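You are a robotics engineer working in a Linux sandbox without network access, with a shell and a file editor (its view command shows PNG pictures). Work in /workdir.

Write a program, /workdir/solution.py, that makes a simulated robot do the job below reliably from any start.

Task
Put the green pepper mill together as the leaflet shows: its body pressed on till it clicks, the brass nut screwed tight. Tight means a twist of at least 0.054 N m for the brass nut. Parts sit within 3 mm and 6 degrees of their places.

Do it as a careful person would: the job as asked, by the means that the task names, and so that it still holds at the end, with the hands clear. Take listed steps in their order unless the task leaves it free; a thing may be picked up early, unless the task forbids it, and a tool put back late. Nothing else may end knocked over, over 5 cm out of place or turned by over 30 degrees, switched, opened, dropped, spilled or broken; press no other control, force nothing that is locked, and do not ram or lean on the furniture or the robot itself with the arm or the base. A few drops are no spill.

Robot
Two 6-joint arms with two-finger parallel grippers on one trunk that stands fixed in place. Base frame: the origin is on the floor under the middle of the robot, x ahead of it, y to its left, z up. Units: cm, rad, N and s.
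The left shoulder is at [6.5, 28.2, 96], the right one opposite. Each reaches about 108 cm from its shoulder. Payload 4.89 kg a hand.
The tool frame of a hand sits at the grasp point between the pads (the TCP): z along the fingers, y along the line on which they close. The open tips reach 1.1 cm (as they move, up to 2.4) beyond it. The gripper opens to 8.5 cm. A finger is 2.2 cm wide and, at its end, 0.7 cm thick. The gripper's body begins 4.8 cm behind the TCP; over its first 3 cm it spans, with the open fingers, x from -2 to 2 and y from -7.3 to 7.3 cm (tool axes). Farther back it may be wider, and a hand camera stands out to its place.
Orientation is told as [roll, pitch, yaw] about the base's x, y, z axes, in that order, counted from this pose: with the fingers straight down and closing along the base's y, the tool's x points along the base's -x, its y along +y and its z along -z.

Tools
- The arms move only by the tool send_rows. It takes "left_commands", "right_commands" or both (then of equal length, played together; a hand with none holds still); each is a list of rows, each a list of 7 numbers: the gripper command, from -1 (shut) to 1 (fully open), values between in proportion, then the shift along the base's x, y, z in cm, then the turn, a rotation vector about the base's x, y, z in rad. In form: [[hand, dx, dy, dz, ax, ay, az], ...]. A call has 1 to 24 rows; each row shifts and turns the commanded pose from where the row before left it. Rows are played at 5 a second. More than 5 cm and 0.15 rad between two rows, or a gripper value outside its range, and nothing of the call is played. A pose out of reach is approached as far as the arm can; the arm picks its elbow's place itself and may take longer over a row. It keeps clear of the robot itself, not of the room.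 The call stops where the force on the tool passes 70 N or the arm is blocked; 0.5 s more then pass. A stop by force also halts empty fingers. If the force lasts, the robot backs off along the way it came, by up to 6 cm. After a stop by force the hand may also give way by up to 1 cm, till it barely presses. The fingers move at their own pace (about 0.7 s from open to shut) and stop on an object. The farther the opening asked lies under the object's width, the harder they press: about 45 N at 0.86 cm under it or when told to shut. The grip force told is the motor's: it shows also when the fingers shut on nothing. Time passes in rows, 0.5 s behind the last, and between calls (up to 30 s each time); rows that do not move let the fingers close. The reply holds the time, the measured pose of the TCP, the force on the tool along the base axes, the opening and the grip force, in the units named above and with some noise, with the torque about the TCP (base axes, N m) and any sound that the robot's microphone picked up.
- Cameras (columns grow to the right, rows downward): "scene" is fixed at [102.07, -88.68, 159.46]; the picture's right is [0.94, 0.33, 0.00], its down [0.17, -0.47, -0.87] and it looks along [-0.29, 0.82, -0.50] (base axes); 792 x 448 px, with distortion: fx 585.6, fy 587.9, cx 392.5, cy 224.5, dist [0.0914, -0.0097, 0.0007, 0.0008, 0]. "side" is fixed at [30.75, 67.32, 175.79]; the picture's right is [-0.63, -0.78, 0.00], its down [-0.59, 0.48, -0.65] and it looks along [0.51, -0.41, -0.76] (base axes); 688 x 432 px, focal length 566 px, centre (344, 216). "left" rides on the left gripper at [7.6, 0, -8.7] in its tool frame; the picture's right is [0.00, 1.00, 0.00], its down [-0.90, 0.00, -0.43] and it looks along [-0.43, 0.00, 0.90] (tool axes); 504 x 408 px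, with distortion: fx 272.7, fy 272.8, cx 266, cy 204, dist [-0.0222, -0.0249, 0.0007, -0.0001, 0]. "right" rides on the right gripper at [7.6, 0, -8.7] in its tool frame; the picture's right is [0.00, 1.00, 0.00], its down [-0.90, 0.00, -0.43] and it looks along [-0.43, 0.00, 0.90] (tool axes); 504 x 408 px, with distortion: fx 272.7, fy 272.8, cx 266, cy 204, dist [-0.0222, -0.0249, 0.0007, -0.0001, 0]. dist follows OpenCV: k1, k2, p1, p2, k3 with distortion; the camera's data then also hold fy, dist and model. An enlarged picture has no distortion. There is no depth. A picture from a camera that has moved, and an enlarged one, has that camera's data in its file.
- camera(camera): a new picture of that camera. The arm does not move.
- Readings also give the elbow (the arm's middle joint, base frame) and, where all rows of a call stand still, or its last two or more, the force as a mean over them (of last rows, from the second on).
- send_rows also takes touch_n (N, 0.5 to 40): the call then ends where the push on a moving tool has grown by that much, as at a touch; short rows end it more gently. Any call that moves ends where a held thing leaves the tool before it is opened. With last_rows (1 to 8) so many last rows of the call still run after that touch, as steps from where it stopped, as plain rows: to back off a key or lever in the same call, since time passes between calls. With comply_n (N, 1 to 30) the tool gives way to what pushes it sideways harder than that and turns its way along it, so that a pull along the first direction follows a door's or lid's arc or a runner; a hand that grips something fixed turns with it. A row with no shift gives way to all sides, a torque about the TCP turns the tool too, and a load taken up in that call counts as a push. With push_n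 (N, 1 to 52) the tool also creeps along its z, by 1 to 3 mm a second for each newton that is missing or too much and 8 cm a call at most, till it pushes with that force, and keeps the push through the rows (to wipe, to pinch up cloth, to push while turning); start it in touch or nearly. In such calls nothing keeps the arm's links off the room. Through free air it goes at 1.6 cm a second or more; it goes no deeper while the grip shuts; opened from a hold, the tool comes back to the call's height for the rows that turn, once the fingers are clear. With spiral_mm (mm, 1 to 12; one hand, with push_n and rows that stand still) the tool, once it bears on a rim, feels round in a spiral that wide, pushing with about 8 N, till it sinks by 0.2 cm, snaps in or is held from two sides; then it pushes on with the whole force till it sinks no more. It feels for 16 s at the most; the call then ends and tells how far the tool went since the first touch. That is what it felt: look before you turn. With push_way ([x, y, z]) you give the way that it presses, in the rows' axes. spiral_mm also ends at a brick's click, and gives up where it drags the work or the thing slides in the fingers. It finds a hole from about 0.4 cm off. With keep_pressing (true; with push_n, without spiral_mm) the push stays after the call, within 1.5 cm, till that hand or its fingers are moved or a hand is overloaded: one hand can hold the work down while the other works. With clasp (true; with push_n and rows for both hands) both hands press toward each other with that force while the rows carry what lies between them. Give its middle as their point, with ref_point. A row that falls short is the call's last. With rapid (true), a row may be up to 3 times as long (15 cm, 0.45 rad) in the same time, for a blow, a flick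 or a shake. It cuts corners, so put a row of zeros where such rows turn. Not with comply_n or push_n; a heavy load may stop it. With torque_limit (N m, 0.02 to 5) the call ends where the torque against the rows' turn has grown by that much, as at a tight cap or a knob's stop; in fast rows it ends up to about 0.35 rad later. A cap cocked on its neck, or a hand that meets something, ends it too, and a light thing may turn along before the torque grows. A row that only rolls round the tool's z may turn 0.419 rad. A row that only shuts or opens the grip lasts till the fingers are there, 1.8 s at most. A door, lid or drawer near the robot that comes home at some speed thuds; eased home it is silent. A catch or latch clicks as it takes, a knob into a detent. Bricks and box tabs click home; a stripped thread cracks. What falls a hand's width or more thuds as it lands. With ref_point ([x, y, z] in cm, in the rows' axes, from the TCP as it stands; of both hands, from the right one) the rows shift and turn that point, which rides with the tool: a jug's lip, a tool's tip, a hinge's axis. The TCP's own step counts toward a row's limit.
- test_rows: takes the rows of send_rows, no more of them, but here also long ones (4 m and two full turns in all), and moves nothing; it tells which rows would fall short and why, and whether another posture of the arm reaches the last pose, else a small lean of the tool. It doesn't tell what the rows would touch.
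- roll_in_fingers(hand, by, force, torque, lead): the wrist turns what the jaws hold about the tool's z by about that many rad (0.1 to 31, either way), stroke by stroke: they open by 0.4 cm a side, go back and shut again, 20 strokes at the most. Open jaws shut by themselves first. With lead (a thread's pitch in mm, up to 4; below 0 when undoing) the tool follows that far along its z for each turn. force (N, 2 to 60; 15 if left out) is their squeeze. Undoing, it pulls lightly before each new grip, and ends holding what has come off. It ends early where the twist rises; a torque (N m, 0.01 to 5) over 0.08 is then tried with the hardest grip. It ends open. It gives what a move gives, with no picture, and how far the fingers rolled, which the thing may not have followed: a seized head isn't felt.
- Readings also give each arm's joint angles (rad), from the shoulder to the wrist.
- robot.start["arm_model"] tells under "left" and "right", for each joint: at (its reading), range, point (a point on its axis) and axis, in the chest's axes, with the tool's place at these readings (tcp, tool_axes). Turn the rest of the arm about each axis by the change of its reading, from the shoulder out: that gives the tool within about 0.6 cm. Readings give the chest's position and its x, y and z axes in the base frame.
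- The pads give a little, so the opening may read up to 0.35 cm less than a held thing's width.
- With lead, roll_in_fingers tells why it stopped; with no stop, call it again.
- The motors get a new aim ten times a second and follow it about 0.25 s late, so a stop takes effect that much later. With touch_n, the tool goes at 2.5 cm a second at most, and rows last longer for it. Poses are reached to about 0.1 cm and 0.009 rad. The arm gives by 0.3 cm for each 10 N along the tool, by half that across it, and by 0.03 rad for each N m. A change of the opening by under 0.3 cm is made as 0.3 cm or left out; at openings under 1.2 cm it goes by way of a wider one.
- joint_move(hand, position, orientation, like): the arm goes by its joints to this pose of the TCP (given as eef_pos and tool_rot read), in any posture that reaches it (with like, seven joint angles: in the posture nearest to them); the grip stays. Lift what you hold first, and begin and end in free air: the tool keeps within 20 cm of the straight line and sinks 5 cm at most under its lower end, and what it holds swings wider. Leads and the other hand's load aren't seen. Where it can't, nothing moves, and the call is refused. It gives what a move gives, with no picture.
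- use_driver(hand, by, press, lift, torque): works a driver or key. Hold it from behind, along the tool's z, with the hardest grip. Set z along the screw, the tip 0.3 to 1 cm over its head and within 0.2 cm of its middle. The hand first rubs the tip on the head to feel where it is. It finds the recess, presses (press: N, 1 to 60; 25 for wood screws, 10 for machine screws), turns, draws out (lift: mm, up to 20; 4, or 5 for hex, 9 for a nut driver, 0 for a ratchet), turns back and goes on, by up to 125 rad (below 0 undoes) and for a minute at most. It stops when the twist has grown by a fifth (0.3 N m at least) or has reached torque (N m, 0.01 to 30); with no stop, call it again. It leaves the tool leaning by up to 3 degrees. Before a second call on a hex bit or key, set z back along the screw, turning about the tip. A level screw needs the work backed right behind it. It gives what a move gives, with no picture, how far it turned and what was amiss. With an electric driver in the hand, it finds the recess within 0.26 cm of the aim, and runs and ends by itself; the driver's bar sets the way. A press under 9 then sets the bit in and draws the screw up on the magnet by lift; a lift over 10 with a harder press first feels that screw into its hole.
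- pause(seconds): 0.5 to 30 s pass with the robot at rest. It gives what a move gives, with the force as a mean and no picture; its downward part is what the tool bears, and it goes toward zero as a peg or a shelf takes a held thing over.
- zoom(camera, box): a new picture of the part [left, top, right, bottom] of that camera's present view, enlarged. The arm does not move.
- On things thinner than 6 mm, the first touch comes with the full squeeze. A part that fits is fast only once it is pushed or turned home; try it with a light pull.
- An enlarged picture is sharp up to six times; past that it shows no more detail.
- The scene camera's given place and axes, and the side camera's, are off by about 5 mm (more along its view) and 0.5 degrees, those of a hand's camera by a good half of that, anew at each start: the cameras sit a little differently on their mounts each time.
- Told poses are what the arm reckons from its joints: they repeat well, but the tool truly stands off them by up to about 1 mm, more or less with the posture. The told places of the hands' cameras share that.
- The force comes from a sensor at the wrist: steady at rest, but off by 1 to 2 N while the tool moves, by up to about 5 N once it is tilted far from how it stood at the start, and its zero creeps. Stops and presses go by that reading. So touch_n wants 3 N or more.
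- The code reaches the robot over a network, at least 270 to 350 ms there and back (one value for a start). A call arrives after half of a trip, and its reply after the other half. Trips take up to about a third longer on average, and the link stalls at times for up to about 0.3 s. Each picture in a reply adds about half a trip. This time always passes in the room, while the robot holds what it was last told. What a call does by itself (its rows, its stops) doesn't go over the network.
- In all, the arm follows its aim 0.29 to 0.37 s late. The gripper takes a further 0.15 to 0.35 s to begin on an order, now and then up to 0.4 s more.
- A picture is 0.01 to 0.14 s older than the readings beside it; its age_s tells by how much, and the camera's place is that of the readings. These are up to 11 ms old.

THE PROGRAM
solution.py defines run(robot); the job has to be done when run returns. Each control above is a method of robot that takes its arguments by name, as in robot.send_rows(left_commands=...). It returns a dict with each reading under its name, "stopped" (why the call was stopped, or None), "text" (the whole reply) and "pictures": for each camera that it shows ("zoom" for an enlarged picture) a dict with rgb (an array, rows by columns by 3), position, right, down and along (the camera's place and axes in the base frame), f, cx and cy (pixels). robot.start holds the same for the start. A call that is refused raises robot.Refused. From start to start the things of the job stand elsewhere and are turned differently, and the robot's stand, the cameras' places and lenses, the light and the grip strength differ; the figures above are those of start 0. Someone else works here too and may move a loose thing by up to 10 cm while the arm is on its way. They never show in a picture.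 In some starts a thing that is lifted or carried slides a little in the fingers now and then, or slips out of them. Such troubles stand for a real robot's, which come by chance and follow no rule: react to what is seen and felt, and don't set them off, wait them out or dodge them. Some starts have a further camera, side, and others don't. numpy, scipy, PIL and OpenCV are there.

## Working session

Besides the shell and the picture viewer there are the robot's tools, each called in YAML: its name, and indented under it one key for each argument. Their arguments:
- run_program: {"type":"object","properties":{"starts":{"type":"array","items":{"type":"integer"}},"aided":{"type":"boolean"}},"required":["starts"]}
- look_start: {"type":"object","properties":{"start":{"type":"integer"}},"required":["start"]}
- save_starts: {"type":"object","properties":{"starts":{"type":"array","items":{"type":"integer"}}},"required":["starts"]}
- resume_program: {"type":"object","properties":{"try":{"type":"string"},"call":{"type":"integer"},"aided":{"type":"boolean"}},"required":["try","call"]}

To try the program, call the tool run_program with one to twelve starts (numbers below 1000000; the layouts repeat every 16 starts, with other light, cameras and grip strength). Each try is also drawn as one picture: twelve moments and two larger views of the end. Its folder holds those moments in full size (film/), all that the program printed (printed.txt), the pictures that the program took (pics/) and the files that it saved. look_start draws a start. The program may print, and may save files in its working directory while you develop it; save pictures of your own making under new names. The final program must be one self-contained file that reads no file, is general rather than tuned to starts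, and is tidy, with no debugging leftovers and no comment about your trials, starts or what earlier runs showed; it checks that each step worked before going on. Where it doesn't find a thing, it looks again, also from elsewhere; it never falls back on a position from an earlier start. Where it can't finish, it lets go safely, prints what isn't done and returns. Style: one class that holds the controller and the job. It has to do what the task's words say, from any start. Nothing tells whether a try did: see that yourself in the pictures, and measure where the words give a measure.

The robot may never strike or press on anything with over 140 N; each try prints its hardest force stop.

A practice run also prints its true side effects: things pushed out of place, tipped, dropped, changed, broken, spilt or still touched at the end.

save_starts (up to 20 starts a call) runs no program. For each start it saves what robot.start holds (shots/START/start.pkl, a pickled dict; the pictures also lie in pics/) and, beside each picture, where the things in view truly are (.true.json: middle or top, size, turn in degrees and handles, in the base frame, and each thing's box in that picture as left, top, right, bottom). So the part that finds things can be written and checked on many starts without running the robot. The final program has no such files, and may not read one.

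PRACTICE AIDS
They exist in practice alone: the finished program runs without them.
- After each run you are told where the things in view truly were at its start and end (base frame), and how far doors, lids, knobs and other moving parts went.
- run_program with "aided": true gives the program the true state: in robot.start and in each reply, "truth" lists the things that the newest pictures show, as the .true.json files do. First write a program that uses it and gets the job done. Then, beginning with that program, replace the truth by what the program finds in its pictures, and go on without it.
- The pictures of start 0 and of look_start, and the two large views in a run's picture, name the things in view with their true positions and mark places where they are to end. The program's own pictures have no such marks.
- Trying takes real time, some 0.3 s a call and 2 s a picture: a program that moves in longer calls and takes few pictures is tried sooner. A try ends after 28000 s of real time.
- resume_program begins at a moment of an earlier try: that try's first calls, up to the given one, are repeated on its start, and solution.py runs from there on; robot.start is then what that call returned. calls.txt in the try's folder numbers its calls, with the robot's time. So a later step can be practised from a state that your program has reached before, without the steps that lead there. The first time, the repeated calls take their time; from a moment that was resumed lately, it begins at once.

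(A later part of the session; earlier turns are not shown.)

```bash
cd /workdir && ls && wc -l src/* && cat build.sh && cat src/a_head* src/a_shapes* src/b_geom*
```

```text
build.sh
dev
pics
runs
shots
solution.py
src
start0
summ.py
   22 src/a_head.py
   52 src/a_shapes.py
  176 src/b_geom.py
  120 src/c_cam.py
  175 src/d_fit.py
  114 src/e_find.py
   97 src/e_grasp.py
  122 src/f_job.py
   91 src/g_move.py
  230 src/h_look.py
  245 src/i_steps.py
 1444 total
#!/bin/bash
cd /workdir; cat src/[a-z]_*.py > solution.py
[ "$1" = dev ] && cat dev/addon.py >> solution.py
python -c "import ast;ast.parse(open('/workdir/solution.py').read())" && wc -l solution.py
"""Assembles the pepper mill: foot, shaft, ring, spring, body, guide, top, nut.

Lengths are in cm. A pose is a 4 x 4 matrix in the base frame. A part's own
frame has its origin in the middle of its underside and z along its axis.
"""
import functools
import itertools

import cv2
import numpy as np
from scipy import ndimage
from scipy.optimize import least_squares
from scipy.sparse.csgraph import dijkstra
from scipy.spatial.transform import Rotation

SIDE = {"left": 1, "right": -1}
OTHER = {"left": "right", "right": "left"}
UP = np.array([0.0, 0.0, 1.0])
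DOWNWARD = np.diag([-1.0, 1.0, -1.0, 1.0])
FULL_OPENING = 8.5
PAD_HALF_WIDTH = 1.1

# Half-sections of the parts: corners (radius, height, whether the corner shows as a line).
PROFILE = {
    "foot": [(1.6, 0, 0), (3.1, 0, 1), (3.1, 0.2, 1), (3.1, 1.48, 1), (3.0, 1.6, 1), (2.25, 1.6, 0), (2.25, 2.5, 1),
             (2.14, 2.6, 1), (1.94, 2.6, 1), (1.84, 2.5, 1), (1.84, 1.6, 0), (1.48, 1.6, 1)],
    "shaft": [(0, 0, 0), (0.3, 0, 0), (0.3, 1.1, 0), (1.1, 1.1, 1), (0.72, 2.7, 1), (0.32, 2.7, 0), (0.32, 16.5, 0),
              (0.2, 16.9, 0), (0.2, 17.9, 0), (0.12, 18, 0), (0, 18, 0)],
    "ring": [(1.33, 0, 1), (1.79, 0, 1), (1.8, 1.8, 1), (1.04, 1.8, 1), (0.94, 1.6, 1)],
    "spring": [(0, 0, 0), (0.69, 0, 0), (0.69, 2.4, 0), (0, 2.4, 0)],
    "body": [(2.34, 0, 1), (2.76, 0, 1), (2.86, 0.9, 0), (2.79, 1.8, 0), (2.29, 3.8, 0), (2.08, 5.8, 0), (2.09, 7, 0),
             (2.28, 8.8, 0), (2.59, 10.3, 0), (2.6, 10.9, 0), (2.45, 11.2, 1), (1.56, 11.2, 1), (1.49, 11.06, 1),
             (1.45, 3.0, 0), (2.3, 1.2, 0)],
    "guide": [(0.64, 0, 1), (1.29, 0, 0), (1.45, 0.15, 0), (1.45, 1.2, 0), (1.9, 1.2, 1), (1.9, 1.5, 1), (0.9, 1.5, 0),
              (0.9, 2.4, 1), (0.8, 2.5, 1), (0.47, 2.5, 1)],
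    "top": [(0, 0, 0), (2.33, 0, 1), (2.35, 0.14, 1), (1.99, 0.53, 0), (2.51, 1.4, 0), (2.76, 2.43, 0), (2.57, 3.3, 0),
            (1.85, 4.08, 0), (0.9, 4.37, 0), (0, 4.4, 0)],
    "nut": [(0, 0, 0), (1.07, 0, 1), (1.09, 1.23, 0), (0.8, 1.6, 1), (0, 1.6, 0)],
}

# Edges of the fully open pads, in the tool frame.
PAD_LINES = [[(x0, s * y0, z0), (x1, s * y1, z1)] for s in (-1, 1) for (x0, y0, z0), (x1, y1, z1) in (
    ((-1.1, 4.26, -2.62), (-1.1, 4.26, 0.4)), ((1.1, 4.41, -2.62), (1.1, 4.41, 0.4)),
    ((1.1, 4.92, -2.62), (1.1, 4.92, 0.4)), ((-1.1, 4.28, -2.62), (-1.1, 4.42, -2.62)),
    ((1.1, 4.41, -2.62), (-1.1, 4.41, -2.62)), ((1.0, 4.33, 0.92), (1.0, 4.8, 0.92)))]
HEIGHT = {name: max(corner[1] for corner in profile) for name, profile in PROFILE.items()}
RADIUS = {name: max(corner[0] for corner in profile) for name, profile in PROFILE.items()}
LEAFLET = (9.65, 21.0, 26.5)

# Cylinders (radius, bottom, top) that cover each thing.
BANDS = {name: [(RADIUS[name], 0, HEIGHT[name])] for name in PROFILE}
BANDS.update(foot=[(3.1, 0, 1.6), (2.25, 1.6, 2.6)], shaft=[(1.1, 1.1, 2.7), (0.42, 0, 18)], rack=[(4.6, 0, 1.8)],
             body=[(2.86, 0, 3.2), (2.6, 3.2, 11.2)], guide=[(1.9, 0, 1.5), (0.9, 1.5, 2.5)])

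# The leaflet's order, and how high above the counter each part comes to rest (the nut: before it is turned).
SEAT = {"foot": 0.0, "shaft": 0.56, "ring": 1.6, "spring": 3.2, "body": 1.65, "guide": 11.6, "top": 13.1, "nut": 18.0}
ORDER = list(SEAT)[1:]
SHAFT_TIP = SEAT["shaft"] + HEIGHT["shaft"]
SHAFT_IN_RACK = 0.7
SQUARE = (0.3, 2.7, 16.5)

# How wide each part is where it is held.
WIDTH = {"foot": 4.5, "shaft": 0.6, "ring": 3.55, "spring": 1.4, "body": 4.25, "guide": 1.8, "top": 5.45, "nut": 2.15}
SLACK, BACK_OFF = 1.6, 6.0

# Colours as tones (see there) over those of the counter: middle and spread.
COLOUR = {
    "counter": ((0, 0, 0), (0.35, 0.15, 0.1)), "steel": ((0.4, -0.3, -0.15), (0.35, 0.12, 0.08)),
    "white": ((1.0, -0.33, -0.14), (0.3, 0.15, 0.12)), "green": ((0, -1.15, 0.13), (0.6, 0.35, 0.15)),
    "brass": ((0.15, 0.15, 0.88), (0.6, 0.25, 0.3)), "wood": ((0.53, 0.05, 0.26), (0.25, 0.12, 0.1)),
    "card": ((0.7, -0.3, -0.1), (0.6, 0.15, 0.12)),
}
COLOUR_OF = {"foot": "steel", "shaft": "steel", "ring": "white", "spring": "steel", "body": "green",
             "guide": "white", "top": "green", "nut": "brass", "rack": "wood"}

# ------------------------------------------------------------------ geometry

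def shift(x=0.0, y=0.0, z=0.0):
    pose = np.eye(4)
    pose[:3, 3] = x, y, z
    return pose


def turn(axis, angle):
    """Pose, or poses, turned about an axis through the origin."""
    angle = np.asarray(angle, float)
    axis = np.eye(3)["xyz".index(axis)] if isinstance(axis, str) else axis
    pose = np.tile(np.eye(4), angle.shape + (1, 1))
    rotation = Rotation.from_rotvec(angle.reshape(-1, 1) * axis).as_matrix()
    pose[..., :3, :3] = rotation.reshape(angle.shape + (3, 3))
    return pose


def mapped(pose, points):
    """Points (n, 3) of a frame, or of several frames, in the frame above."""
    return points @ np.swapaxes(pose[..., :3, :3], -1, -2) + pose[..., None, :3, 3]


def inverted(pose):
    return np.linalg.inv(pose)


def length(vectors):
    return np.linalg.norm(vectors, axis=-1)


def unit(vectors):
    return vectors / (length(vectors)[..., None] + 1e-12)


def dot(a, b):
    return np.sum(a * b, axis=-1)


def rotation_between(start, end):
    return Rotation.from_matrix(end[..., :3, :3] @ np.swapaxes(start[..., :3, :3], -1, -2)).as_rotvec()


def lean(pose):
    """Angle of a frame's z from the vertical, in degrees."""
    return float(np.degrees(np.arccos(np.clip(pose[2, 2], -1, 1))))


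def heading(pose):
    return float(np.arctan2(pose[1, 0], pose[0, 0]))


def pointing(tilt, azimuth):
    """The tool tilted from straight down, camera underneath, toward an azimuth (degrees)."""
    return turn("z", np.radians(azimuth)) @ turn("y", -np.radians(tilt)) @ DOWNWARD


def box(pose, half):
    return "box", inverted(pose), np.array(half, float)


def cylinder(pose, radius, bottom, top):
    return "cylinder", inverted(pose @ shift(z=(bottom + top) / 2)), np.array([radius, (top - bottom) / 2])


def tent(pose, half_depth, half_length, height):
    return "tent", inverted(pose), np.array([half_depth, half_length, height])


def distance(points, solid):
    """Signed distance of points from a box, a cylinder or a tent."""
    kind, to_local, size = solid
    x, y, z = np.moveaxis(points @ to_local[:3, :3].T + to_local[:3, 3], -1, 0)
    if kind == "cylinder":
        gaps = [np.hypot(x, y) - size[0], abs(z) - size[1]]
    elif kind == "tent":
        slope = (abs(x) * size[2] + (z - size[2]) * size[0]) / np.hypot(size[0], size[2])
        gaps = [np.maximum(slope, z - size[2]), abs(y) - size[1]]
    else:
        gaps = [abs(x) - size[0], abs(y) - size[1], abs(z) - size[2]]
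    outside = np.sqrt(sum(np.maximum(gap, 0) ** 2 for gap in gaps))
    return outside + np.minimum(functools.reduce(np.maximum, gaps), 0)


# ------------------------------------------------------------- arm and hand

SHOULDER = np.array([6.0, 42.0, 96.0])
UPPER_ARM, FOREARM, WRIST_OFFSET, WRIST_LINK, HAND_LENGTH = 42.5, 39.2, 13.4, 10.0, 24.2
ARM_SPHERES, BULKY_SPHERES = 26, 14
JOINT_LEVER = np.array([70.0, 50.0, 40.0, 25.0, 25.0, 12.0])


def arm_plane(swing):
    forward = np.stack([np.cos(swing), np.sin(swing), np.zeros_like(swing)], -1)
    return forward, np.cross(UP, forward)


def joints_for(side, poses):
    """Swing, shoulder, elbow, wrist pitch, wrist yaw and roll; the elbow is 0 out of reach."""
    x, z = poses[..., :3, 0], poses[..., :3, 2]
    wrist = poses[..., :3, 3] - HAND_LENGTH * z - SHOULDER * [1, side, 1]
    span = np.maximum(length(wrist[..., :2]), WRIST_OFFSET)
    swing = np.arctan2(wrist[..., 1], wrist[..., 0]) + side * np.arcsin(WRIST_OFFSET / span)
    forward, normal = arm_plane(swing)
    link = unit(np.cross(z, normal))
    reach = wrist - WRIST_LINK * link
    out, up = dot(reach, forward), reach[..., 2]
    elbow = np.arccos(np.clip((out ** 2 + up ** 2 - UPPER_ARM ** 2 - FOREARM ** 2) / (2 * UPPER_ARM * FOREARM), -1, 1))
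    shoulder = np.arctan2(out, up) - np.arctan2(FOREARM * np.sin(elbow), UPPER_ARM + FOREARM * np.cos(elbow))
    pitch = np.arctan2(-link[..., 2], dot(link, forward))
    yaw = np.arccos(np.clip(-side * dot(z, normal), -1, 1))
    roll = np.arctan2(side * dot(np.cross(z, link), x), -dot(link, x))
    return np.stack([swing, shoulder, elbow, pitch, yaw, roll], -1)


def arm_at(side, joints):
    """The tool's poses and the centres and radii of spheres that cover the arm."""
    swing, shoulder, elbow, pitch, yaw, roll = (joints[..., i, None] for i in range(6))
    forward, normal = arm_plane(swing[..., 0])
    inward = -side * normal
    base = SHOULDER * [1, side, 1]
    knee = base + UPPER_ARM * (np.sin(shoulder) * forward + np.cos(shoulder) * UP)
    end = knee + FOREARM * (np.sin(shoulder + elbow) * forward + np.cos(shoulder + elbow) * UP)
    link = np.cos(pitch) * forward - np.sin(pitch) * UP
    z = np.cos(yaw) * inward + np.sin(yaw) * np.cross(normal, link)
    x = -np.cos(roll) * link + side * np.sin(roll) * np.cross(z, link)
    corner = end + WRIST_OFFSET * inward
    wrist = corner + WRIST_LINK * link
    poses = np.tile(np.eye(4), joints.shape[:-1] + (1, 1))
    poses[..., :3, :] = np.stack([x, np.cross(z, x), z, wrist + HAND_LENGTH * z], -1)
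    spheres = [(knee + (end - knee) * t + 0.7 * inward, 5.2) for t in np.linspace(0.1, 0.9, 9)]
    spheres += [(end + t * inward, 5.5) for t in (-1.5, 2, 6, 10, 13.4)]
    spheres += [(knee + t * inward, 7.0) for t in (2, 8, 14)]
    spheres += [(corner + t * link, 5.3) for t in (-1.5, 3.5, 7, 11)]
    spheres += [(wrist + t * z, 5.2) for t in (-2, 2, 5.5, 9, 12)]
    return poses, np.stack([c for c, _ in spheres], -2), np.array([r for _, r in spheres])


def joint_room(joints):
    """How far a posture stays from joint limits and singularities, scaled like a gap in cm."""
    _, shoulder, elbow, pitch, yaw, roll = np.moveaxis(joints, -1, 0)
    return np.min([10 * (elbow - 0.2), 10 * (2.7 - elbow), 5 * (yaw - 0.35), 5 * (2.75 - yaw),
                   10 * (2.95 - abs(roll)), 10 * (2.0 - abs(pitch)), 10 * (1.6 - abs(shoulder))], axis=0)


def finger_reach(opening):
    return float(np.interp(opening, [0, 2, 4, 6, 8.5], [2.45, 2.47, 2.3, 1.94, 1.15]))


@functools.lru_cache(None)
def hand_spheres(opening):
    """Rows of x, y, z and radius in the tool frame; the first rows are the bulky parts."""
    tip, half = finger_reach(opening), opening / 2
    spheres = [(x, y, z, 2.3) for x, z in ((7.6, -9.3), (8.0, -10.6), (4.6, -10.5)) for y in (-0.7, 0.7)]
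    spheres += [(-4.1, y, z, 2.1) for y in (-0.6, 0.6) for z in (-9.1, -11.2)]
    spheres += [(0, y, -7.0, 2.6) for y in (-3, 0, 3)] + [(0, 0, -10.5, 4.0)]
    for s in (-1, 1):
        spheres += [(x, s * (half + 0.35), tip - z, 0.4) for x in (-0.75, 0, 0.75) for z in (0.4, 1.3, 2.3, 3.3)]
        spheres += [(x, s * (half + y), tip - 0.05, 0.05) for x in (-1.05, 1.05) for y in (0.05, 0.65)]
        for x in (-0.65, 0.65):
            spheres += [(x, s * (half + 0.85), tip - z, 0.75) for z in (1.5, 2.8)]
            spheres += [(x, s * (half + y), tip - z, 1.2) for y, z in ((1.1, 4.6), (2.2, 5.6))]
            spheres += [(x, s * (3.2 + 0.65 * half), -4.8, 1.5), (x, s * (5.0 + 0.27 * half), -7.4, 1.7)]
    return np.array(spheres, float)


def hand_solids(tool, opening):
    """Boxes for what of the hand may hide things from its own camera."""
    tip, half = finger_reach(opening), opening / 2
    solids = [box(tool @ shift(z=-7.5), (2.1, 7.5, 2.9))]
    for s in (-1, 1):
        solids.append(box(tool @ shift(0, s * (half + 0.37), tip - 1.9), (1.15, 0.42, 1.95)))
        solids.append(box(tool @ shift(0, s * (half + 1.1), tip - 2.6), (1.2, 0.55, 1.9)))
        solids.append(box(tool @ shift(0, s * (half / 2 + 3.2), tip - 5.8), (2.0, 3.7 - half / 2 + 0.5, 2.1)))
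    return solids
```

```bash
cd /workdir && cat src/c_cam* src/d_fit*
```

```text
# ------------------------------------------------------------------ pictures

def camera_pose(picture):
    pose = shift(*picture["position"])
    pose[:3, :3] = Rotation.from_matrix(np.transpose([picture[axis] for axis in ("right", "down", "along")])).as_matrix()
    return pose


def project(view, points):
    """Columns, rows and depths of points in a picture."""
    x, y, z = np.moveaxis((points - view["pose"][:3, 3]) @ view["pose"][:3, :3], -1, 0)
    depth = np.maximum(z, 1e-3)
    return view["cx"] - 0.5 + view["f"] * x / depth, view["cy"] - 0.5 + view["f"] * y / depth, z


def rays(view, columns, rows):
    x, y = (columns + 0.5 - view["cx"]) / view["f"], (rows + 0.5 - view["cy"]) / view["f"]
    return np.stack([x, y, np.ones_like(x)], -1) @ view["pose"][:3, :3].T


def on_level(view, columns, rows, height):
    """Where the rays of these pixels meet a level plane."""
    eye, way = view["pose"][:3, 3], rays(view, columns, rows)
    return eye + way * ((height - eye[2]) / way[..., 2])[..., None]


def sample(image, columns, rows):
    """Bilinear values at a 2-d array of pixel places; zero outside the picture."""
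    return cv2.remap(image, columns.astype(np.float32), rows.astype(np.float32), cv2.INTER_LINEAR)


def blur(image, sigma):
    return cv2.GaussianBlur(image, (0, 0), sigma)


def clear_of_hand(view):
    """1 where the picture shows the room, 0 where it shows the hand that bears the camera."""
    if "clear" not in view:
        clear = np.ones(view["rgb"].shape[:2], np.float32)
        corners = np.array(list(itertools.product((-1, 1), repeat=3)))
        for _, to_local, half in hand_solids(view["tool"], view["opening"]):
            columns, rows, depth = project(view, mapped(inverted(to_local), corners * half))
            outline = np.clip(np.stack([columns, rows], -1)[depth > 0.3], -2e4, 2e4)
            cv2.fillConvexPoly(clear, cv2.convexHull(outline.astype(np.int32)), 0)
        view["clear"] = cv2.erode(clear, np.ones((9, 9)))
    return view["clear"]


def level_grid(xs, ys, height):
    return np.stack(np.meshgrid(xs, ys, [height], indexing="ij"), -1)[:, :, 0]


def from_above(view, image, grid):
    """An image of a view redrawn on a level grid, and where on the grid it is valid."""
    columns, rows, depth = project(view, grid)
    return sample(image, columns, rows), (sample(clear_of_hand(view), columns, rows) > 0.99) & (depth > 1)


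def small_motion(values):
    """The pose for three shifts and a rotation vector."""
    pose = shift(*values[:3])
    pose[:3, :3] = Rotation.from_rotvec(values[3:6]).as_matrix()
    return pose


def grain_matches(views, height, search):
    """Pairs of pixels in two views that show the same speck of the counter."""
    step, half = 0.08, 20
    reach = int(search / step)
    grid = level_grid(np.arange(48, 100, step), np.arange(-36, 36, step), height)
    grains = []
    for view in views:
        grey, valid = from_above(view, np.log(view["rgb"].astype(np.float32).mean(2) + 15), grid)
        grain = np.clip(blur(grey, 1.0) - blur(grey, 7.0), -0.12, 0.12)
        grains.append((grain, ndimage.minimum_filter(valid, 2 * (half + reach) + 1, mode="constant")))
    matches = []
    for (a, (first, first_valid)), (b, (second, second_valid)) in itertools.combinations(enumerate(grains), 2):
        found = []
        for i, j in np.argwhere((first_valid & second_valid)[::36, ::36]) * 36:
            wide = half + reach
            score = cv2.matchTemplate(second[i - wide:i + wide + 1, j - wide:j + wide + 1],
                                      first[i - half:i + half + 1, j - half:j + half + 1], cv2.TM_CCOEFF_NORMED)
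            _, best, _, (v, u) = cv2.minMaxLoc(score)
            if best > 0.55 and 0 < u < 2 * reach and 0 < v < 2 * reach:
                offset = [k - reach + peak_offset(*line) for k, line in
                          ((u, score[u - 1:u + 2, v]), (v, score[u, v - 1:v + 2]))]
                found.append([grid[i, j], grid[i, j] + step * np.array([*offset, 0])])
        if len(found) >= 6:
            found = np.array(found)
            matches.append((a, b, project(views[a], found[:, 0])[:2], project(views[b], found[:, 1])[:2]))
    return matches


def peak_offset(before, peak, after):
    return 0.5 * (before - after) / min(before - 2 * peak + after, -1e-9)


def calibrate(views, height):
    """The camera's error on its mount, the counter's height, and how many specks agree on them."""
    values = np.array([0, 0, 0, 0, 0, 0, height], float)
    spread = np.array([0.4, 0.4, 0.4, 0.008, 0.008, 0.008, 5.0])
    start = values.copy()

    def moved(values):
        return [dict(view, pose=view["told"] @ small_motion(values)) for view in views]

    def gaps(values):
        now = moved(values)
        return np.concatenate([(on_level(now[a], *first, values[6]) - on_level(now[b], *second, values[6]))[:, :2]
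                               for a, b, first, second in matches])

    for search in (1.8, 0.5):
        matches = grain_matches(moved(values), values[6], search)
        if not matches:
            return np.eye(4), height, 0
        for scale in (0.3, 0.05):
            values = least_squares(lambda v: np.append(gaps(v), 0.03 * (v - start) / spread), values,
                                   loss="cauchy", f_scale=scale, x_scale=spread).x
    return small_motion(values), values[6], int(np.sum(length(gaps(values)) < 0.1))

# ------------------------------------------------- fitting shapes to pictures

@functools.lru_cache(None)
def section(stack):
    """Filled half-section of stacked parts, 50 cells to the cm, a little shrunk."""
    image = np.zeros((1100, 200), np.uint8)
    for name, height in stack:
        outline = (np.array(PROFILE[name])[:, :2] + [0, height + 1]) * 50
        cv2.fillPoly(image, [np.round(outline).astype(np.int32)], 1)
    return cv2.erode(image, np.ones((5, 5))) > 0


def profile_edges(profile, eye):
    """Points and tangents of the rims and outlines that a turned shape shows to an eye."""
    corners = np.array(profile)
    start, run = corners[:, :2], np.roll(corners[:, :2], -1, 0) - corners[:, :2]
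    normals = unit(run[:, ::-1] * [1, -1])
    away, bearing = np.hypot(eye[0], eye[1]), np.arctan2(eye[1], eye[0])
    points, tangents = [], []
    for k, (radius, height) in enumerate(start):
        angle = bearing + np.linspace(0, 2 * np.pi, int(12 + 22 * radius), endpoint=False)
        before, after = (n[0] * (away * np.cos(angle - bearing) - radius) + n[1] * (eye[2] - height) > 0
                         for n in normals[[k - 1, k]])
        angle = angle[(before | after if corners[k, 2] else before != after) & (radius > 0)]
        points.append(np.stack([radius * np.cos(angle), radius * np.sin(angle), height + 0 * angle], -1))
        tangents.append(np.stack([-np.sin(angle), np.cos(angle), 0 * angle], -1))
        count = int(round(length(run[k]) / 0.22))
        if normals[k, 0] > 0.05 and count:
            radius, height = (start[k] + run[k] * (np.arange(count)[:, None] + 0.5) / count).T
            cosine = (radius[0] - normals[k, 1] * (eye[2] - height[0]) / normals[k, 0]) / max(away, 1e-6)
            for angle in bearing + np.arccos(cosine) * np.array([-1, 1]) if abs(cosine) < 1 else ():
                points.append(np.stack([radius * np.cos(angle), radius * np.sin(angle), height], -1))
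                tangents.append(np.tile(unit(np.append(run[k, 0] * np.array([np.cos(angle), np.sin(angle)]),
                                                       run[k, 1])), (count, 1)))
    return np.concatenate(points), np.concatenate(tangents)


def part_edges(name, eye):
    points, tangents = profile_edges(PROFILE[name], eye)
    if name != "shaft":
        return points, tangents
    half, bottom, top = SQUARE
    turned = (points[:, 2] < bottom + 0.05) | (points[:, 2] > top - 0.05)
    square = np.array([(x, y, z) for x in (-half, half) for y in (-half, half) for z in np.arange(bottom + 0.3, top, 0.4)
                       if max(x * (eye[0] - x), y * (eye[1] - y)) > 0] or np.zeros((0, 3)))
    return np.concatenate([points[turned], square]), np.concatenate([tangents[turned], np.tile(UP, (len(square), 1))])


def sight_lines(points, eye, reach):
    steps = np.linspace(0.06, 1, 48) ** 2 * reach + 0.05
    return points[:, None] + unit(eye - points)[:, None] * steps[:, None]


def turned_shape(*stack):
    """The edge model of parts, given as (name, height), that stand on one axis."""
    def edges(eye):
        pieces = [part_edges(name, eye - height * UP) for name, height in stack]
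        points = np.concatenate([piece[0] + height * UP for piece, (_, height) in zip(pieces, stack)])
        tangents = np.concatenate([piece[1] for piece in pieces])
        path, filled = sight_lines(points, eye, 9.0), section(stack)
        row = np.clip(np.round((path[..., 2] + 1) * 50), 0, filled.shape[0] - 1).astype(int)
        column = np.clip(np.round(length(path[..., :2]) * 50), 0, filled.shape[1] - 1).astype(int)
        seen = ~filled[row, column].any(1)
        return points[seen], tangents[seen]
    return edges


def wire_shape(lines):
    """The edge model of straight lines, each given by its two ends."""
    points, tangents = [], []
    for start, end in np.array(lines, float):
        count = max(4, int(length(end - start) / 0.15))
        points.append(start + (end - start) * (np.arange(count)[:, None] + 0.5) / count)
        tangents.append(np.tile(unit(end - start), (count, 1)))
    return lambda eye: (np.concatenate(points), np.concatenate(tangents))


def tones(view):
    """Brightness and two colour differences, on a logarithmic scale."""
    red, green, blue = np.moveaxis(np.log(view["rgb"].astype(np.float32) + 14), -1, 0)
    return np.stack([(red + green + blue) / 3, 2.0 * (red - green), 1.3 * (green - blue)], -1)


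def edge_peaks(view, points, tangents, reach):
    """For each model point the way across its edge, and offsets and strengths of picture edges that way."""
    if "slopes" not in view:
        smooth = blur(view.get("tones", tones(view)), 1.3)
        view["slopes"] = np.gradient(smooth, axis=1), np.gradient(smooth, axis=0)
    across = unit(np.cross(points - view["pose"][:3, 3], tangents))
    pixel = np.median(project(view, points)[2]) / view["f"]
    offsets = np.linspace(-reach, reach, 2 * int(np.clip(reach / pixel, 8, 160)) + 1)
    columns, rows, _ = project(view, points[:, None] + across[:, None] * offsets[:, None])
    way = unit(np.stack([columns[:, -1] - columns[:, 0], rows[:, -1] - rows[:, 0]]).T).T[:, :, None, None]
    right, down = (sample(slope, columns, rows) for slope in view["slopes"])
    contrast = length(right * way[0] + down * way[1]) - 0.8 * length(down * way[0] - right * way[1])
    before, here, after = contrast[:, :-2], contrast[:, 1:-1], contrast[:, 2:]
    peaks = np.where((here > before) & (here >= after) & (here > 0), here, 0)
    places = offsets[1:-1] + (offsets[1] - offsets[0]) * 0.5 * (after - before) / np.maximum(2 * here - before - after, 1e-9)
    best = np.argsort(-peaks, 1)[:, :8]
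    peaks, places = np.take_along_axis(peaks, best, 1), np.take_along_axis(places, best, 1)
    return across, np.where(peaks > 0, places, 9.0), peaks ** 2 / (peaks ** 2 + 0.022 ** 2)


def shown_edges(shape, pose, view, hiders):
    """The model's points and tangents that a picture can show."""
    eye = view["pose"][:3, 3]
    points, tangents = shape(mapped(inverted(pose), eye[None])[0])
    points, tangents = mapped(pose, points), tangents @ pose[:3, :3].T
    columns, rows, depth = project(view, points)
    height, width = view["rgb"].shape[:2]
    shown = (columns > 3) & (columns < width - 4) & (rows > 3) & (rows < height - 4) & (depth > 2)
    path = sight_lines(points, eye, 0.8 * np.median(length(points - eye)))
    for solid in [*hiders, *view.get("hiders", ())]:
        shown &= distance(path, solid).min(1) > 0
    return points[shown], tangents[shown]


def fit(shape, pose, views, spread, pivot=None, hiders=()):
    """Move a shape onto the edges in pictures.

    spread tells how far it is expected to shift along and to turn about the axes of pivot.
    Gives the pose and the share of the shape's edges that the pictures bear out.
    """
    pivot = pose if pivot is None else pivot
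    spread, found, support = np.array(spread, float), np.zeros(6), 0.0
    random = np.random.default_rng(0)

    def placed(values):
        return pivot @ small_motion(values * spread) @ inverted(pivot) @ pose

    for starts, width in ((240, 2.5), (24, 0.6), (1, 0.0)):
        gains, places, strengths = [], [], []
        for view in views:
            points, tangents = shown_edges(shape, placed(found), view, hiders)
            if len(points) < 12:
                continue
            across, arms = unit(np.cross(points - view["pose"][:3, 3], tangents)), points - pivot[:3, 3]
            gain = np.hstack([across @ pivot[:3, :3], np.cross(arms, across) @ pivot[:3, :3]]) * spread
            _, place, strength = edge_peaks(view, points, tangents, 0.15 + width * length(gain).max())
            gains.append(gain), places.append(place + (gain @ found)[:, None]), strengths.append(strength)
        if not gains:
            return pose, 0.0
        gain, place, strength = (np.concatenate(rows) for rows in (gains, places, strengths))
        if starts > 1:
            some = random.permutation(len(gain))[:160]
            gain, place, strength = gain[some], place[some], strength[some]
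        guesses = found + 0.5 * width * random.normal(size=(starts, 6)) * (np.arange(starts) > 0)[:, None]
        for tolerance in np.geomspace(0.04 + 0.05 * width, 0.03, 8):
            for keep in (False, True):
                misses = place - (guesses @ gain.T)[..., None]
                weights = strength * np.exp(-0.5 * (misses / tolerance) ** 2)
                shares = weights.max(-1).mean(-1)
                if keep:
                    order = np.argsort(0.5 * dot(guesses, guesses) - 60 * shares)[:max(1, 2 * len(guesses) // 3)]
                    guesses, support = guesses[order], float(shares[order[0]])
                    continue
                weights *= 60 / len(gain) / tolerance ** 2 / np.maximum(weights.sum(-1, keepdims=True), 1)
                normal = np.einsum("hn,ni,nj->hij", weights.sum(-1), gain, gain, optimize=True) + np.eye(6)
                guesses = np.linalg.solve(normal, (dot(weights, place) @ gain)[..., None])[..., 0]
        found = guesses[0]
    return placed(found), support


def imprint(shape, pose, view):
    """The edge model of a part as one picture shows it, which is truer than its drawing from that side."""
    points, tangents = shown_edges(shape, pose, view, ())
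    if len(points) < 24:
        return shape
    across, places, strengths = edge_peaks(view, points, tangents, 0.15)
    strengths = strengths * np.exp(-0.5 * (places / 0.05) ** 2)
    clear = strengths.max(1) > 0.2
    points = points + across * np.take_along_axis(places, strengths.argmax(1)[:, None], 1)
    edges = mapped(inverted(pose), points[clear]), tangents[clear] @ pose[:3, :3]
    return lambda eye: edges
```

```bash
cd /workdir && cat src/e_find* src/e_grasp* src/f_job*
```

```text
# ------------------------------------------------ finding things by colour

CELL = 0.25
MAP_X, MAP_Y = np.arange(42, 108, CELL), np.arange(-46, 46, CELL)


def likeness(view, colour):
    if colour not in view:
        middle, spread = COLOUR[colour]
        offset = (blur(tones(view), 0.7) - view["counter tones"] - middle) / spread
        view[colour] = np.exp(-0.5 * dot(offset, offset)).astype(np.float32)
    return view[colour]


def colour_map(views, colour, height):
    """How much each cell of a level plane has this colour, over all views that show it."""
    total, count = 0.0, 0.0
    for view in views:
        values, valid = from_above(view, likeness(view, colour), level_grid(MAP_X, MAP_Y, height))
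        total, count = total + values * valid, count + valid
    return (total / np.maximum(count, 1)).astype(np.float32)


def patch_scores(colours, half_length, half_width, yaw=0.0, hole=0.0):
    """How well a patch of the colour with round ends stands out at each cell."""
    x, y = np.mgrid[-36:37, -36:37] * CELL
    along, across = x * np.cos(yaw) + y * np.sin(yaw), y * np.cos(yaw) - x * np.sin(yaw)
    radius = np.hypot(np.maximum(abs(along) - half_length + half_width, 0), across)
    inside, around = (radius < half_width) & (radius >= hole), abs(radius - half_width - 1.1) < 0.5
    return cv2.filter2D(colours, -1, inside / inside.sum() - 0.9 * around / around.sum(), borderType=cv2.BORDER_CONSTANT)


def best_cells(scores, count, least):
    """(score, x, y, layer) of the highest peaks in a stack of score maps."""
    top = scores.max(0)
    cells = np.argwhere((top == ndimage.maximum_filter(top, 21)) & (top > least))
    peaks = [(top[i, j], MAP_X[i], MAP_Y[j], int(scores[:, i, j].argmax())) for i, j in cells]
    return sorted(peaks, reverse=True)[:count]


def upright_sightings(views, name, level):
    radius, heights = {"rack": (3.0, [1.8]), "body": (2.2, [2, 5, 8])}.get(name) or (RADIUS[name], [0.65 * HEIGHT[name]])
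    scores = [patch_scores(colour_map(views, COLOUR_OF[name], level + height), radius, radius, hole=1.0 * (name == "ring"))
              for height in heights]
    return [(score, x, y, None) for score, x, y, _ in best_cells(np.min(scores, 0)[None], 5, 0.08)]


def sightings(views, name, level):
    """Likely places of a thing, best first, as (score, x, y, yaw); yaw is None unless it is long and lies."""
    found = upright_sightings(views, "rack" if name == "shaft" else name, level)
    if name not in ("body", "shaft"):
        return found
    half_width, step = (2.4, 12) if name == "body" else (0.4, 3)
    yaws = np.radians(np.arange(0, 180, step))
    colours = colour_map(views, COLOUR_OF[name], level + half_width + 0.3)
    scores = np.array([patch_scores(colours, HEIGHT[name] / 2, half_width, yaw) for yaw in yaws])
    lying = [(score, x, y, yaws[k]) for score, x, y, k in best_cells(scores, 2, 0.1)]
    return sorted(found[:2] + lying, key=lambda sighting: -sighting[0])


def counter_edge(bare):
    """The x at which the counter begins, from the map of its colour."""
    across = np.percentile(bare[:, abs(MAP_Y) < 25], 65, axis=1)
    return float(MAP_X[np.argmax(ndimage.gaussian_filter1d(across, 2, order=1) * (MAP_X < 85))])


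def open_counter(bare):
    """How far each cell lies from the counter's edge and from anything larger than a part."""
    small = cv2.getStructuringElement(cv2.MORPH_ELLIPSE, (45, 45))
    free = cv2.morphologyEx((blur(bare, 1.5) > 0.3).astype(np.uint8), cv2.MORPH_CLOSE, small)
    return ndimage.distance_transform_edt(np.pad(free, 1))[1:-1, 1:-1] * CELL


def leaflet_pose(views, level, edge):
    """The pose of the tent of card that stands on the counter, or None."""
    depth, half, height = LEAFLET

    def shell(grow, heights, inwards):
        return np.array([(across * (depth * (1 - z / height) + grow), end * (half - y), z) for z in heights
                         for across in (-1, -0.5, 0, 0.5, 1) for end in (-1, 1) for y in inwards
                         if abs(across) == 1 or y == inwards[0]])

    def card(poses, points):
        least = np.full((len(poses), len(points)), 2.0)
        for view in views:
            values, valid = from_above(view, likeness(view, "card"), mapped(poses, points))
            least = np.where(valid, np.minimum(least, values), least)
        return np.where(least < 2, least - 0.3, 0).mean(1)

    best = np.array([edge + depth + 5, 0.0, 0.0])
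    for margin, spans, counts in ((1.5, (5, 60, 0), (6, 61, 1)), (0.6, (2.4, 2.4, 0.14), (13, 13, 11))):
        trials = best + list(itertools.product(*(np.linspace(-s, s, n) for s, n in zip(spans, counts))))
        poses = turn("z", trials[:, 2])
        poses[:, :3, 3] = trials * [1, 1, 0] + level * UP
        scores = (card(poses, shell(-margin, (0, 4, 9, 14, 19), (margin, 4, 9, 15)))
                  - card(poses, shell(margin, (0, 3, 8), (-margin, 3, 7, 12))))
        best = trials[scores.argmax()]
    return poses[scores.argmax()] if scores.max() > 0.1 else None


@functools.lru_cache(None)
def rests(name):
    """The poses in which a part can rest, over the point under its middle; upright comes first."""
    outline = np.array([(s * r, z) for r, z, _ in PROFILE[name] for s in (-1, 1)], np.float32)
    hull = cv2.convexHull(outline)[:, 0].astype(float)
    middle, poses = np.array([0, HEIGHT[name] / 2]), {}
    for start, end in zip(hull, np.roll(hull, -1, 0)):
        way = unit(end - start)
        normal = np.array([way[1], -way[0]])
        if normal[0] > -1e-6 and -0.3 < (middle - start) @ way < length(end - start) + 0.3:
            angle = np.arctan2(abs(normal[0]), -normal[1])
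            poses[angle] = shift(z=(start - middle) @ normal) @ turn("y", angle) @ shift(z=-middle[1])
    return [poses[angle] for angle in sorted(poses)]

# ---------------------------------------------------------- parts and grasps

def middle(name, pose):
    return pose[:3, 3] + pose[:3, 2] * BANDS[name][-1][2] / 2


def solids_of(things):
    return [cylinder(pose, *band) for name, pose in things.items() for band in BANDS[name]]


def outline_of(things):
    """Points on the outsides of things."""
    angles = np.linspace(0, 2 * np.pi, 6, endpoint=False)
    return np.concatenate([mapped(pose, np.array([(radius * np.cos(a), radius * np.sin(a), z) for a in angles
                                                  for radius, bottom, top in BANDS[name] for z in (bottom, top)]))
                           for name, pose in things.items()])


def spheres_of(name, pose):
    """Rows of x, y, z and radius that roughly cover a part."""
    rows = []
    for radius, bottom, top in BANDS[name]:
        inset = min(0.6 * radius, (top - bottom) / 2)
        heights = np.linspace(bottom + inset, top - inset, 1 + int((top - bottom) / 2))
        rows += [(*(pose[:3, 3] + z * pose[:3, 2]), 0.3 + 1.1 * radius) for z in heights]
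    return np.array(rows)


def without(things, *names):
    return {name: pose for name, pose in things.items() if name not in names}


def grasp(name, tilt, height, depth, across=0.0):
    """The tool in a part's frame: the pads reach depth past the part's axis at this height."""
    return shift(z=height) @ pointing(tilt, 0) @ shift(-across, 0, depth - finger_reach(WIDTH[name]))


def corner_grasp(name, tilt, height):
    """A grasp with the pads' lowest corner at this height."""
    across = PAD_HALF_WIDTH * np.clip(tilt / 40, -1, 1)
    return grasp(name, tilt, height + (PAD_HALF_WIDTH - abs(across)) * abs(np.sin(np.radians(tilt))), 0, across)


@functools.lru_cache(None)
def grasps(name):
    """The ways to hold a part, the best first."""
    if name in ("shaft", "body", "top"):
        tilts, height, depth = {"shaft": ((40, 50, 62), 7.0, 1.25), "body": ((50, 60, 72), 6.8, 1.65),
                                "top": ((0, 20, 40, -20), 2.5, 1.6)}[name]
        return [grasp(name, tilt, height, depth) for tilt in tilts]
    tilts, height = {"foot": ((0, 20, 40, -20), 1.78), "ring": ((42, 50), 1.0), "spring": ((42, 50), 0.7),
                     "guide": ((0, 20, 40, -20), 1.68), "nut": ((0, 20, 40, -20), 0.35)}[name]
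    return [corner_grasp(name, tilt, height) for tilt in tilts]


def rise_at_mill(name):
    """How far above its seat a part is clear of the mill."""
    return (HEIGHT["foot"] if name == "shaft" else SHAFT_TIP) + 2.5 - SEAT[name]


def straight(start, end, step):
    """Poses along a straight way, at most step apart."""
    way, rotation = end[:3, 3] - start[:3, 3], rotation_between(start, end)
    shares = np.linspace(0, 1, 2 + int(max(length(way) / step, length(rotation) / 0.1)))
    poses = turn(unit(rotation), shares * length(rotation)) @ start
    poses[:, :3, 3] = start[:3, 3] + shares[:, None] * way
    return poses


def barrier(gap):
    """Grows steeply as a gap closes; RISKY is reached at about half a centimetre."""
    return np.maximum(gap - 0.3, 0.01) ** -2.0


def nearest_gap(points, radii, centres, sizes):
    """The least gap between two sets of spheres, for each of the leading entries."""
    squares = dot(points, points)[..., None] + dot(centres, centres)[..., None, :] - 2 * points @ np.swapaxes(centres, -1, -2)
    return (np.sqrt(np.maximum(squares, 0)) - radii[:, None] - sizes).min((-1, -2))


def arm_spheres(hand, joints, opening, load=()):
    """Centres and radii of the spheres over an arm, its hand and its load, in that order."""
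    tools, centres, radii = arm_at(SIDE[hand], joints)
    carried = np.vstack([hand_spheres(opening), *load])
    return np.concatenate([centres, mapped(tools, carried[:, :3])], -2), np.append(radii, carried[:, 3])


RISKY = 25.0
AZIMUTHS = np.radians(np.arange(0, 360, 15))
HOME = {hand: shift(36, 30 * side, 122) @ DOWNWARD for hand, side in SIDE.items()}
SURVEY = ((56, 8, 5, 0), (66, 14, 15, -45), (62, 8, -10, -115), (60, -2, 15, 40), (70, 8, 28, 0))
SURVEY_HEIGHT, USUAL_COUNTER = 121.5, 90.0
SURE, LIKELY, FAINT = 0.62, 0.45, 0.3
NUDGES = ((0, 0), (0, 0), (0.1, 0), (-0.1, 0), (0, 0.1), (0, -0.1))
TWISTS = tuple((0, 0, np.radians(angle)) for angle in (0, 22, 45, -22, 10, -35))
PITCH = 0.7


class MillAssembler:
    """Controls both arms and builds the mill. A step that fails raises RuntimeError and is tried anew."""

    def __init__(self, robot):
        self.robot, self.reading = robot, robot.start
        self.asked = dict.fromkeys(SIDE, FULL_OPENING)
        self.bias = dict.fromkeys(SIDE, np.zeros(3))
        self.camera_error = dict.fromkeys(SIDE, np.eye(4))
        self.height_error = dict.fromkeys(SIDE, 0.0)
        self.mount = {hand: inverted(camera_pose(robot.start["pictures"][hand])) @ self.tool(hand) for hand in SIDE}
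        self.counter_tones = {}
        self.level, self.edge, self.free_counter = USUAL_COUNTER, None, None
        self.counter, self.furniture = [], []
        self.things, self.built = {}, []
        self.held = {}

    # ------------------------------------------------------------ planning

    def risk(self, hand, joints, opening, things, snug=None, load=(), other=None):
        """How close postures come to anything. The counter and the things named in snug may be neared closely."""
        risks = barrier(joint_room(joints))
        reachable = risks < 4 * RISKY
        points, radii = arm_spheres(hand, joints[reachable], opening, load)
        groups = [(self.counter, 1 if snug is None else 4), (self.furniture, 1)]
        groups += [(solids_of({name: pose}), 4 if name in (snug or ()) else 1) for name, pose in things.items()]
        total = barrier(2 + nearest_gap(points[:, ARM_SPHERES:ARM_SPHERES + BULKY_SPHERES],
                                        radii[ARM_SPHERES:ARM_SPHERES + BULKY_SPHERES], points[:, :14], radii[:14]))
        for solids, weight in groups:
            if solids:
                total += barrier(weight * np.min([(distance(points, solid) - radii).min(-1) for solid in solids], 0))
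        if other is not None:
            total += barrier(nearest_gap(points, radii, *other))
        risks[reachable] += total
        return risks

    def visit_risk(self, hand, name, tools, rise, things, snug=()):
        """The risk of taking up or setting down a part at each of these tool poses."""
        backed = np.array([shift(z=-way) for way in (0, BACK_OFF / 2, BACK_OFF)])
        raised = np.array([shift(z=way) for way in np.linspace(0, rise, 2 + int(rise / 7))[1:]])
        risks = np.zeros(len(tools))
        for poses, opening in ((tools[:, None] @ backed, WIDTH[name] + SLACK), (raised @ tools[:, None], WIDTH[name])):
            alive = risks < RISKY
            joints = joints_for(SIDE[hand], poses[alive])
            jumps = abs(np.diff(joints, axis=1)).max((1, 2), initial=0) > 1.5
            found = self.risk(hand, joints, opening, without(things, name), snug).max(1) + RISKY * jumps
            risks[alive] = np.maximum(risks[alive], found)
        return risks

    def best_pickup(self, hand, name, hold, things):
        """(risk, tool in the part's frame) for the best way round to take a part with this grasp."""
        holds = turn("z", AZIMUTHS[::6] if name == "shaft" else AZIMUTHS) @ hold
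        risks = self.visit_risk(hand, name, things[name] @ holds, 4.0, things)
        return risks.min(), holds[risks.argmin()]

    def best_placing(self, hand, name, hold, goal, things, on_mill):
        """(risk, part's pose) for the best way round to set down a part at a goal."""
        poses = shift(*goal[:3, 3]) @ turn("z", AZIMUTHS) @ shift(*-goal[:3, 3]) @ goal
        if not on_mill:
            risks = self.visit_risk(hand, name, poses @ hold, 4.0, things)
        else:
            stack = list(SEAT)[:list(SEAT).index(name)]
            risks = self.visit_risk(hand, name, shift(z=0.3) @ poses @ hold, rise_at_mill(name), things, stack)
            if name == "top":
                risks = ndimage.maximum_filter1d(risks, 7, mode="wrap")
        return risks.min(), poses[risks.argmin()]

    def best_way(self, name, things, goal, on_mill=True):
        """(risk, hand, tool in the part's frame) for the best way to bring a part to a goal."""
        best = (RISKY, None, None)
        for rank, hold in enumerate(grasps(name)):
            for hand in SIDE:
                if 0.4 * rank < best[0]:
                    risk, turned = self.best_pickup(hand, name, hold, things)
                    risk += 0.4 * rank
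                    if risk < best[0]:
                        risk += self.best_placing(hand, name, turned, goal, things, on_mill)[0]
                        best = min(best, (risk, hand, turned), key=lambda way: way[0])
        return best

    def best_pair(self, site, things):
        """(risk, turning hand, its pose, the other hand's pose) for tightening the nut at a site."""
        best = (RISKY, None, None, None)
        over = site @ shift(z=SEAT["nut"]) @ turn("z", AZIMUTHS) @ grasps("nut")[0]
        for hand in SIDE:
            joints = joints_for(SIDE[hand], over)
            turning = np.median(self.risk(hand, joints, WIDTH["nut"] + SLACK, without(things, "nut"), SEAT))
            points, radii = arm_spheres(hand, joints[::3], WIDTH["nut"] + SLACK)
            swept = points[:, :ARM_SPHERES + BULKY_SPHERES].reshape(-1, 3), np.tile(radii[:ARM_SPHERES + BULKY_SPHERES], 8)
            for tilt in (85, 75) if turning < best[0] else ():
                holds = site @ shift(z=SEAT["top"]) @ turn("z", AZIMUTHS) @ grasp("top", tilt, 2.2, 0.9)
                poses = holds[:, None] @ np.array([shift(z=-way) for way in (0, BACK_OFF)])
                risks = self.risk(OTHER[hand], joints_for(-SIDE[hand], poses), FULL_OPENING - 1, without(things, "top"),
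                                  SEAT, other=swept).max(1) + turning + 0.03 * (85 - tilt)
                best = min(best, (risks.min(), hand, over[abs(joints[:, 5]).argmin()], holds[risks.argmin()]),
                           key=lambda pair: pair[0])
        return best

    def free_spots(self, name, count):
        """Points on the bare counter with room for a part, the roomiest and handiest first."""
        grid = level_grid(MAP_X, MAP_Y, self.level)
        others = solids_of(without(self.things, name)) + self.furniture
        room = np.min([self.free_counter - 1, *(distance(grid + UP, solid) for solid in others)], 0)
        scores = np.minimum(room, 8) - 0.15 * np.hypot(np.maximum(grid[..., 0] - 68, 0) * 2, grid[..., 1])
        scores[room < RADIUS[name] + 1.2] = -np.inf
        spots = []
        while len(spots) < count and np.isfinite(scores.max()):
            spots.append(grid[np.unravel_index(scores.argmax(), scores.shape)])
            scores[length(grid - spots[-1]) < 5] = -np.inf
        return spots

    def site_risk(self, site):
        """The summed risk of building the mill on a foot that stands at this pose."""
        things, total = dict(self.things, foot=site), 0.0
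        for name in ORDER:
            goal = site @ shift(z=SEAT[name])
            risk = self.best_way(name, things, goal)[0]
            if risk >= RISKY:
                risk = 6 + min(self.best_placing(hand, name, grasps(name)[0], goal, things, True)[0] for hand in SIDE)
            things[name], total = goal, total + risk
        return total + 2 * self.best_pair(site, things)[0]
```

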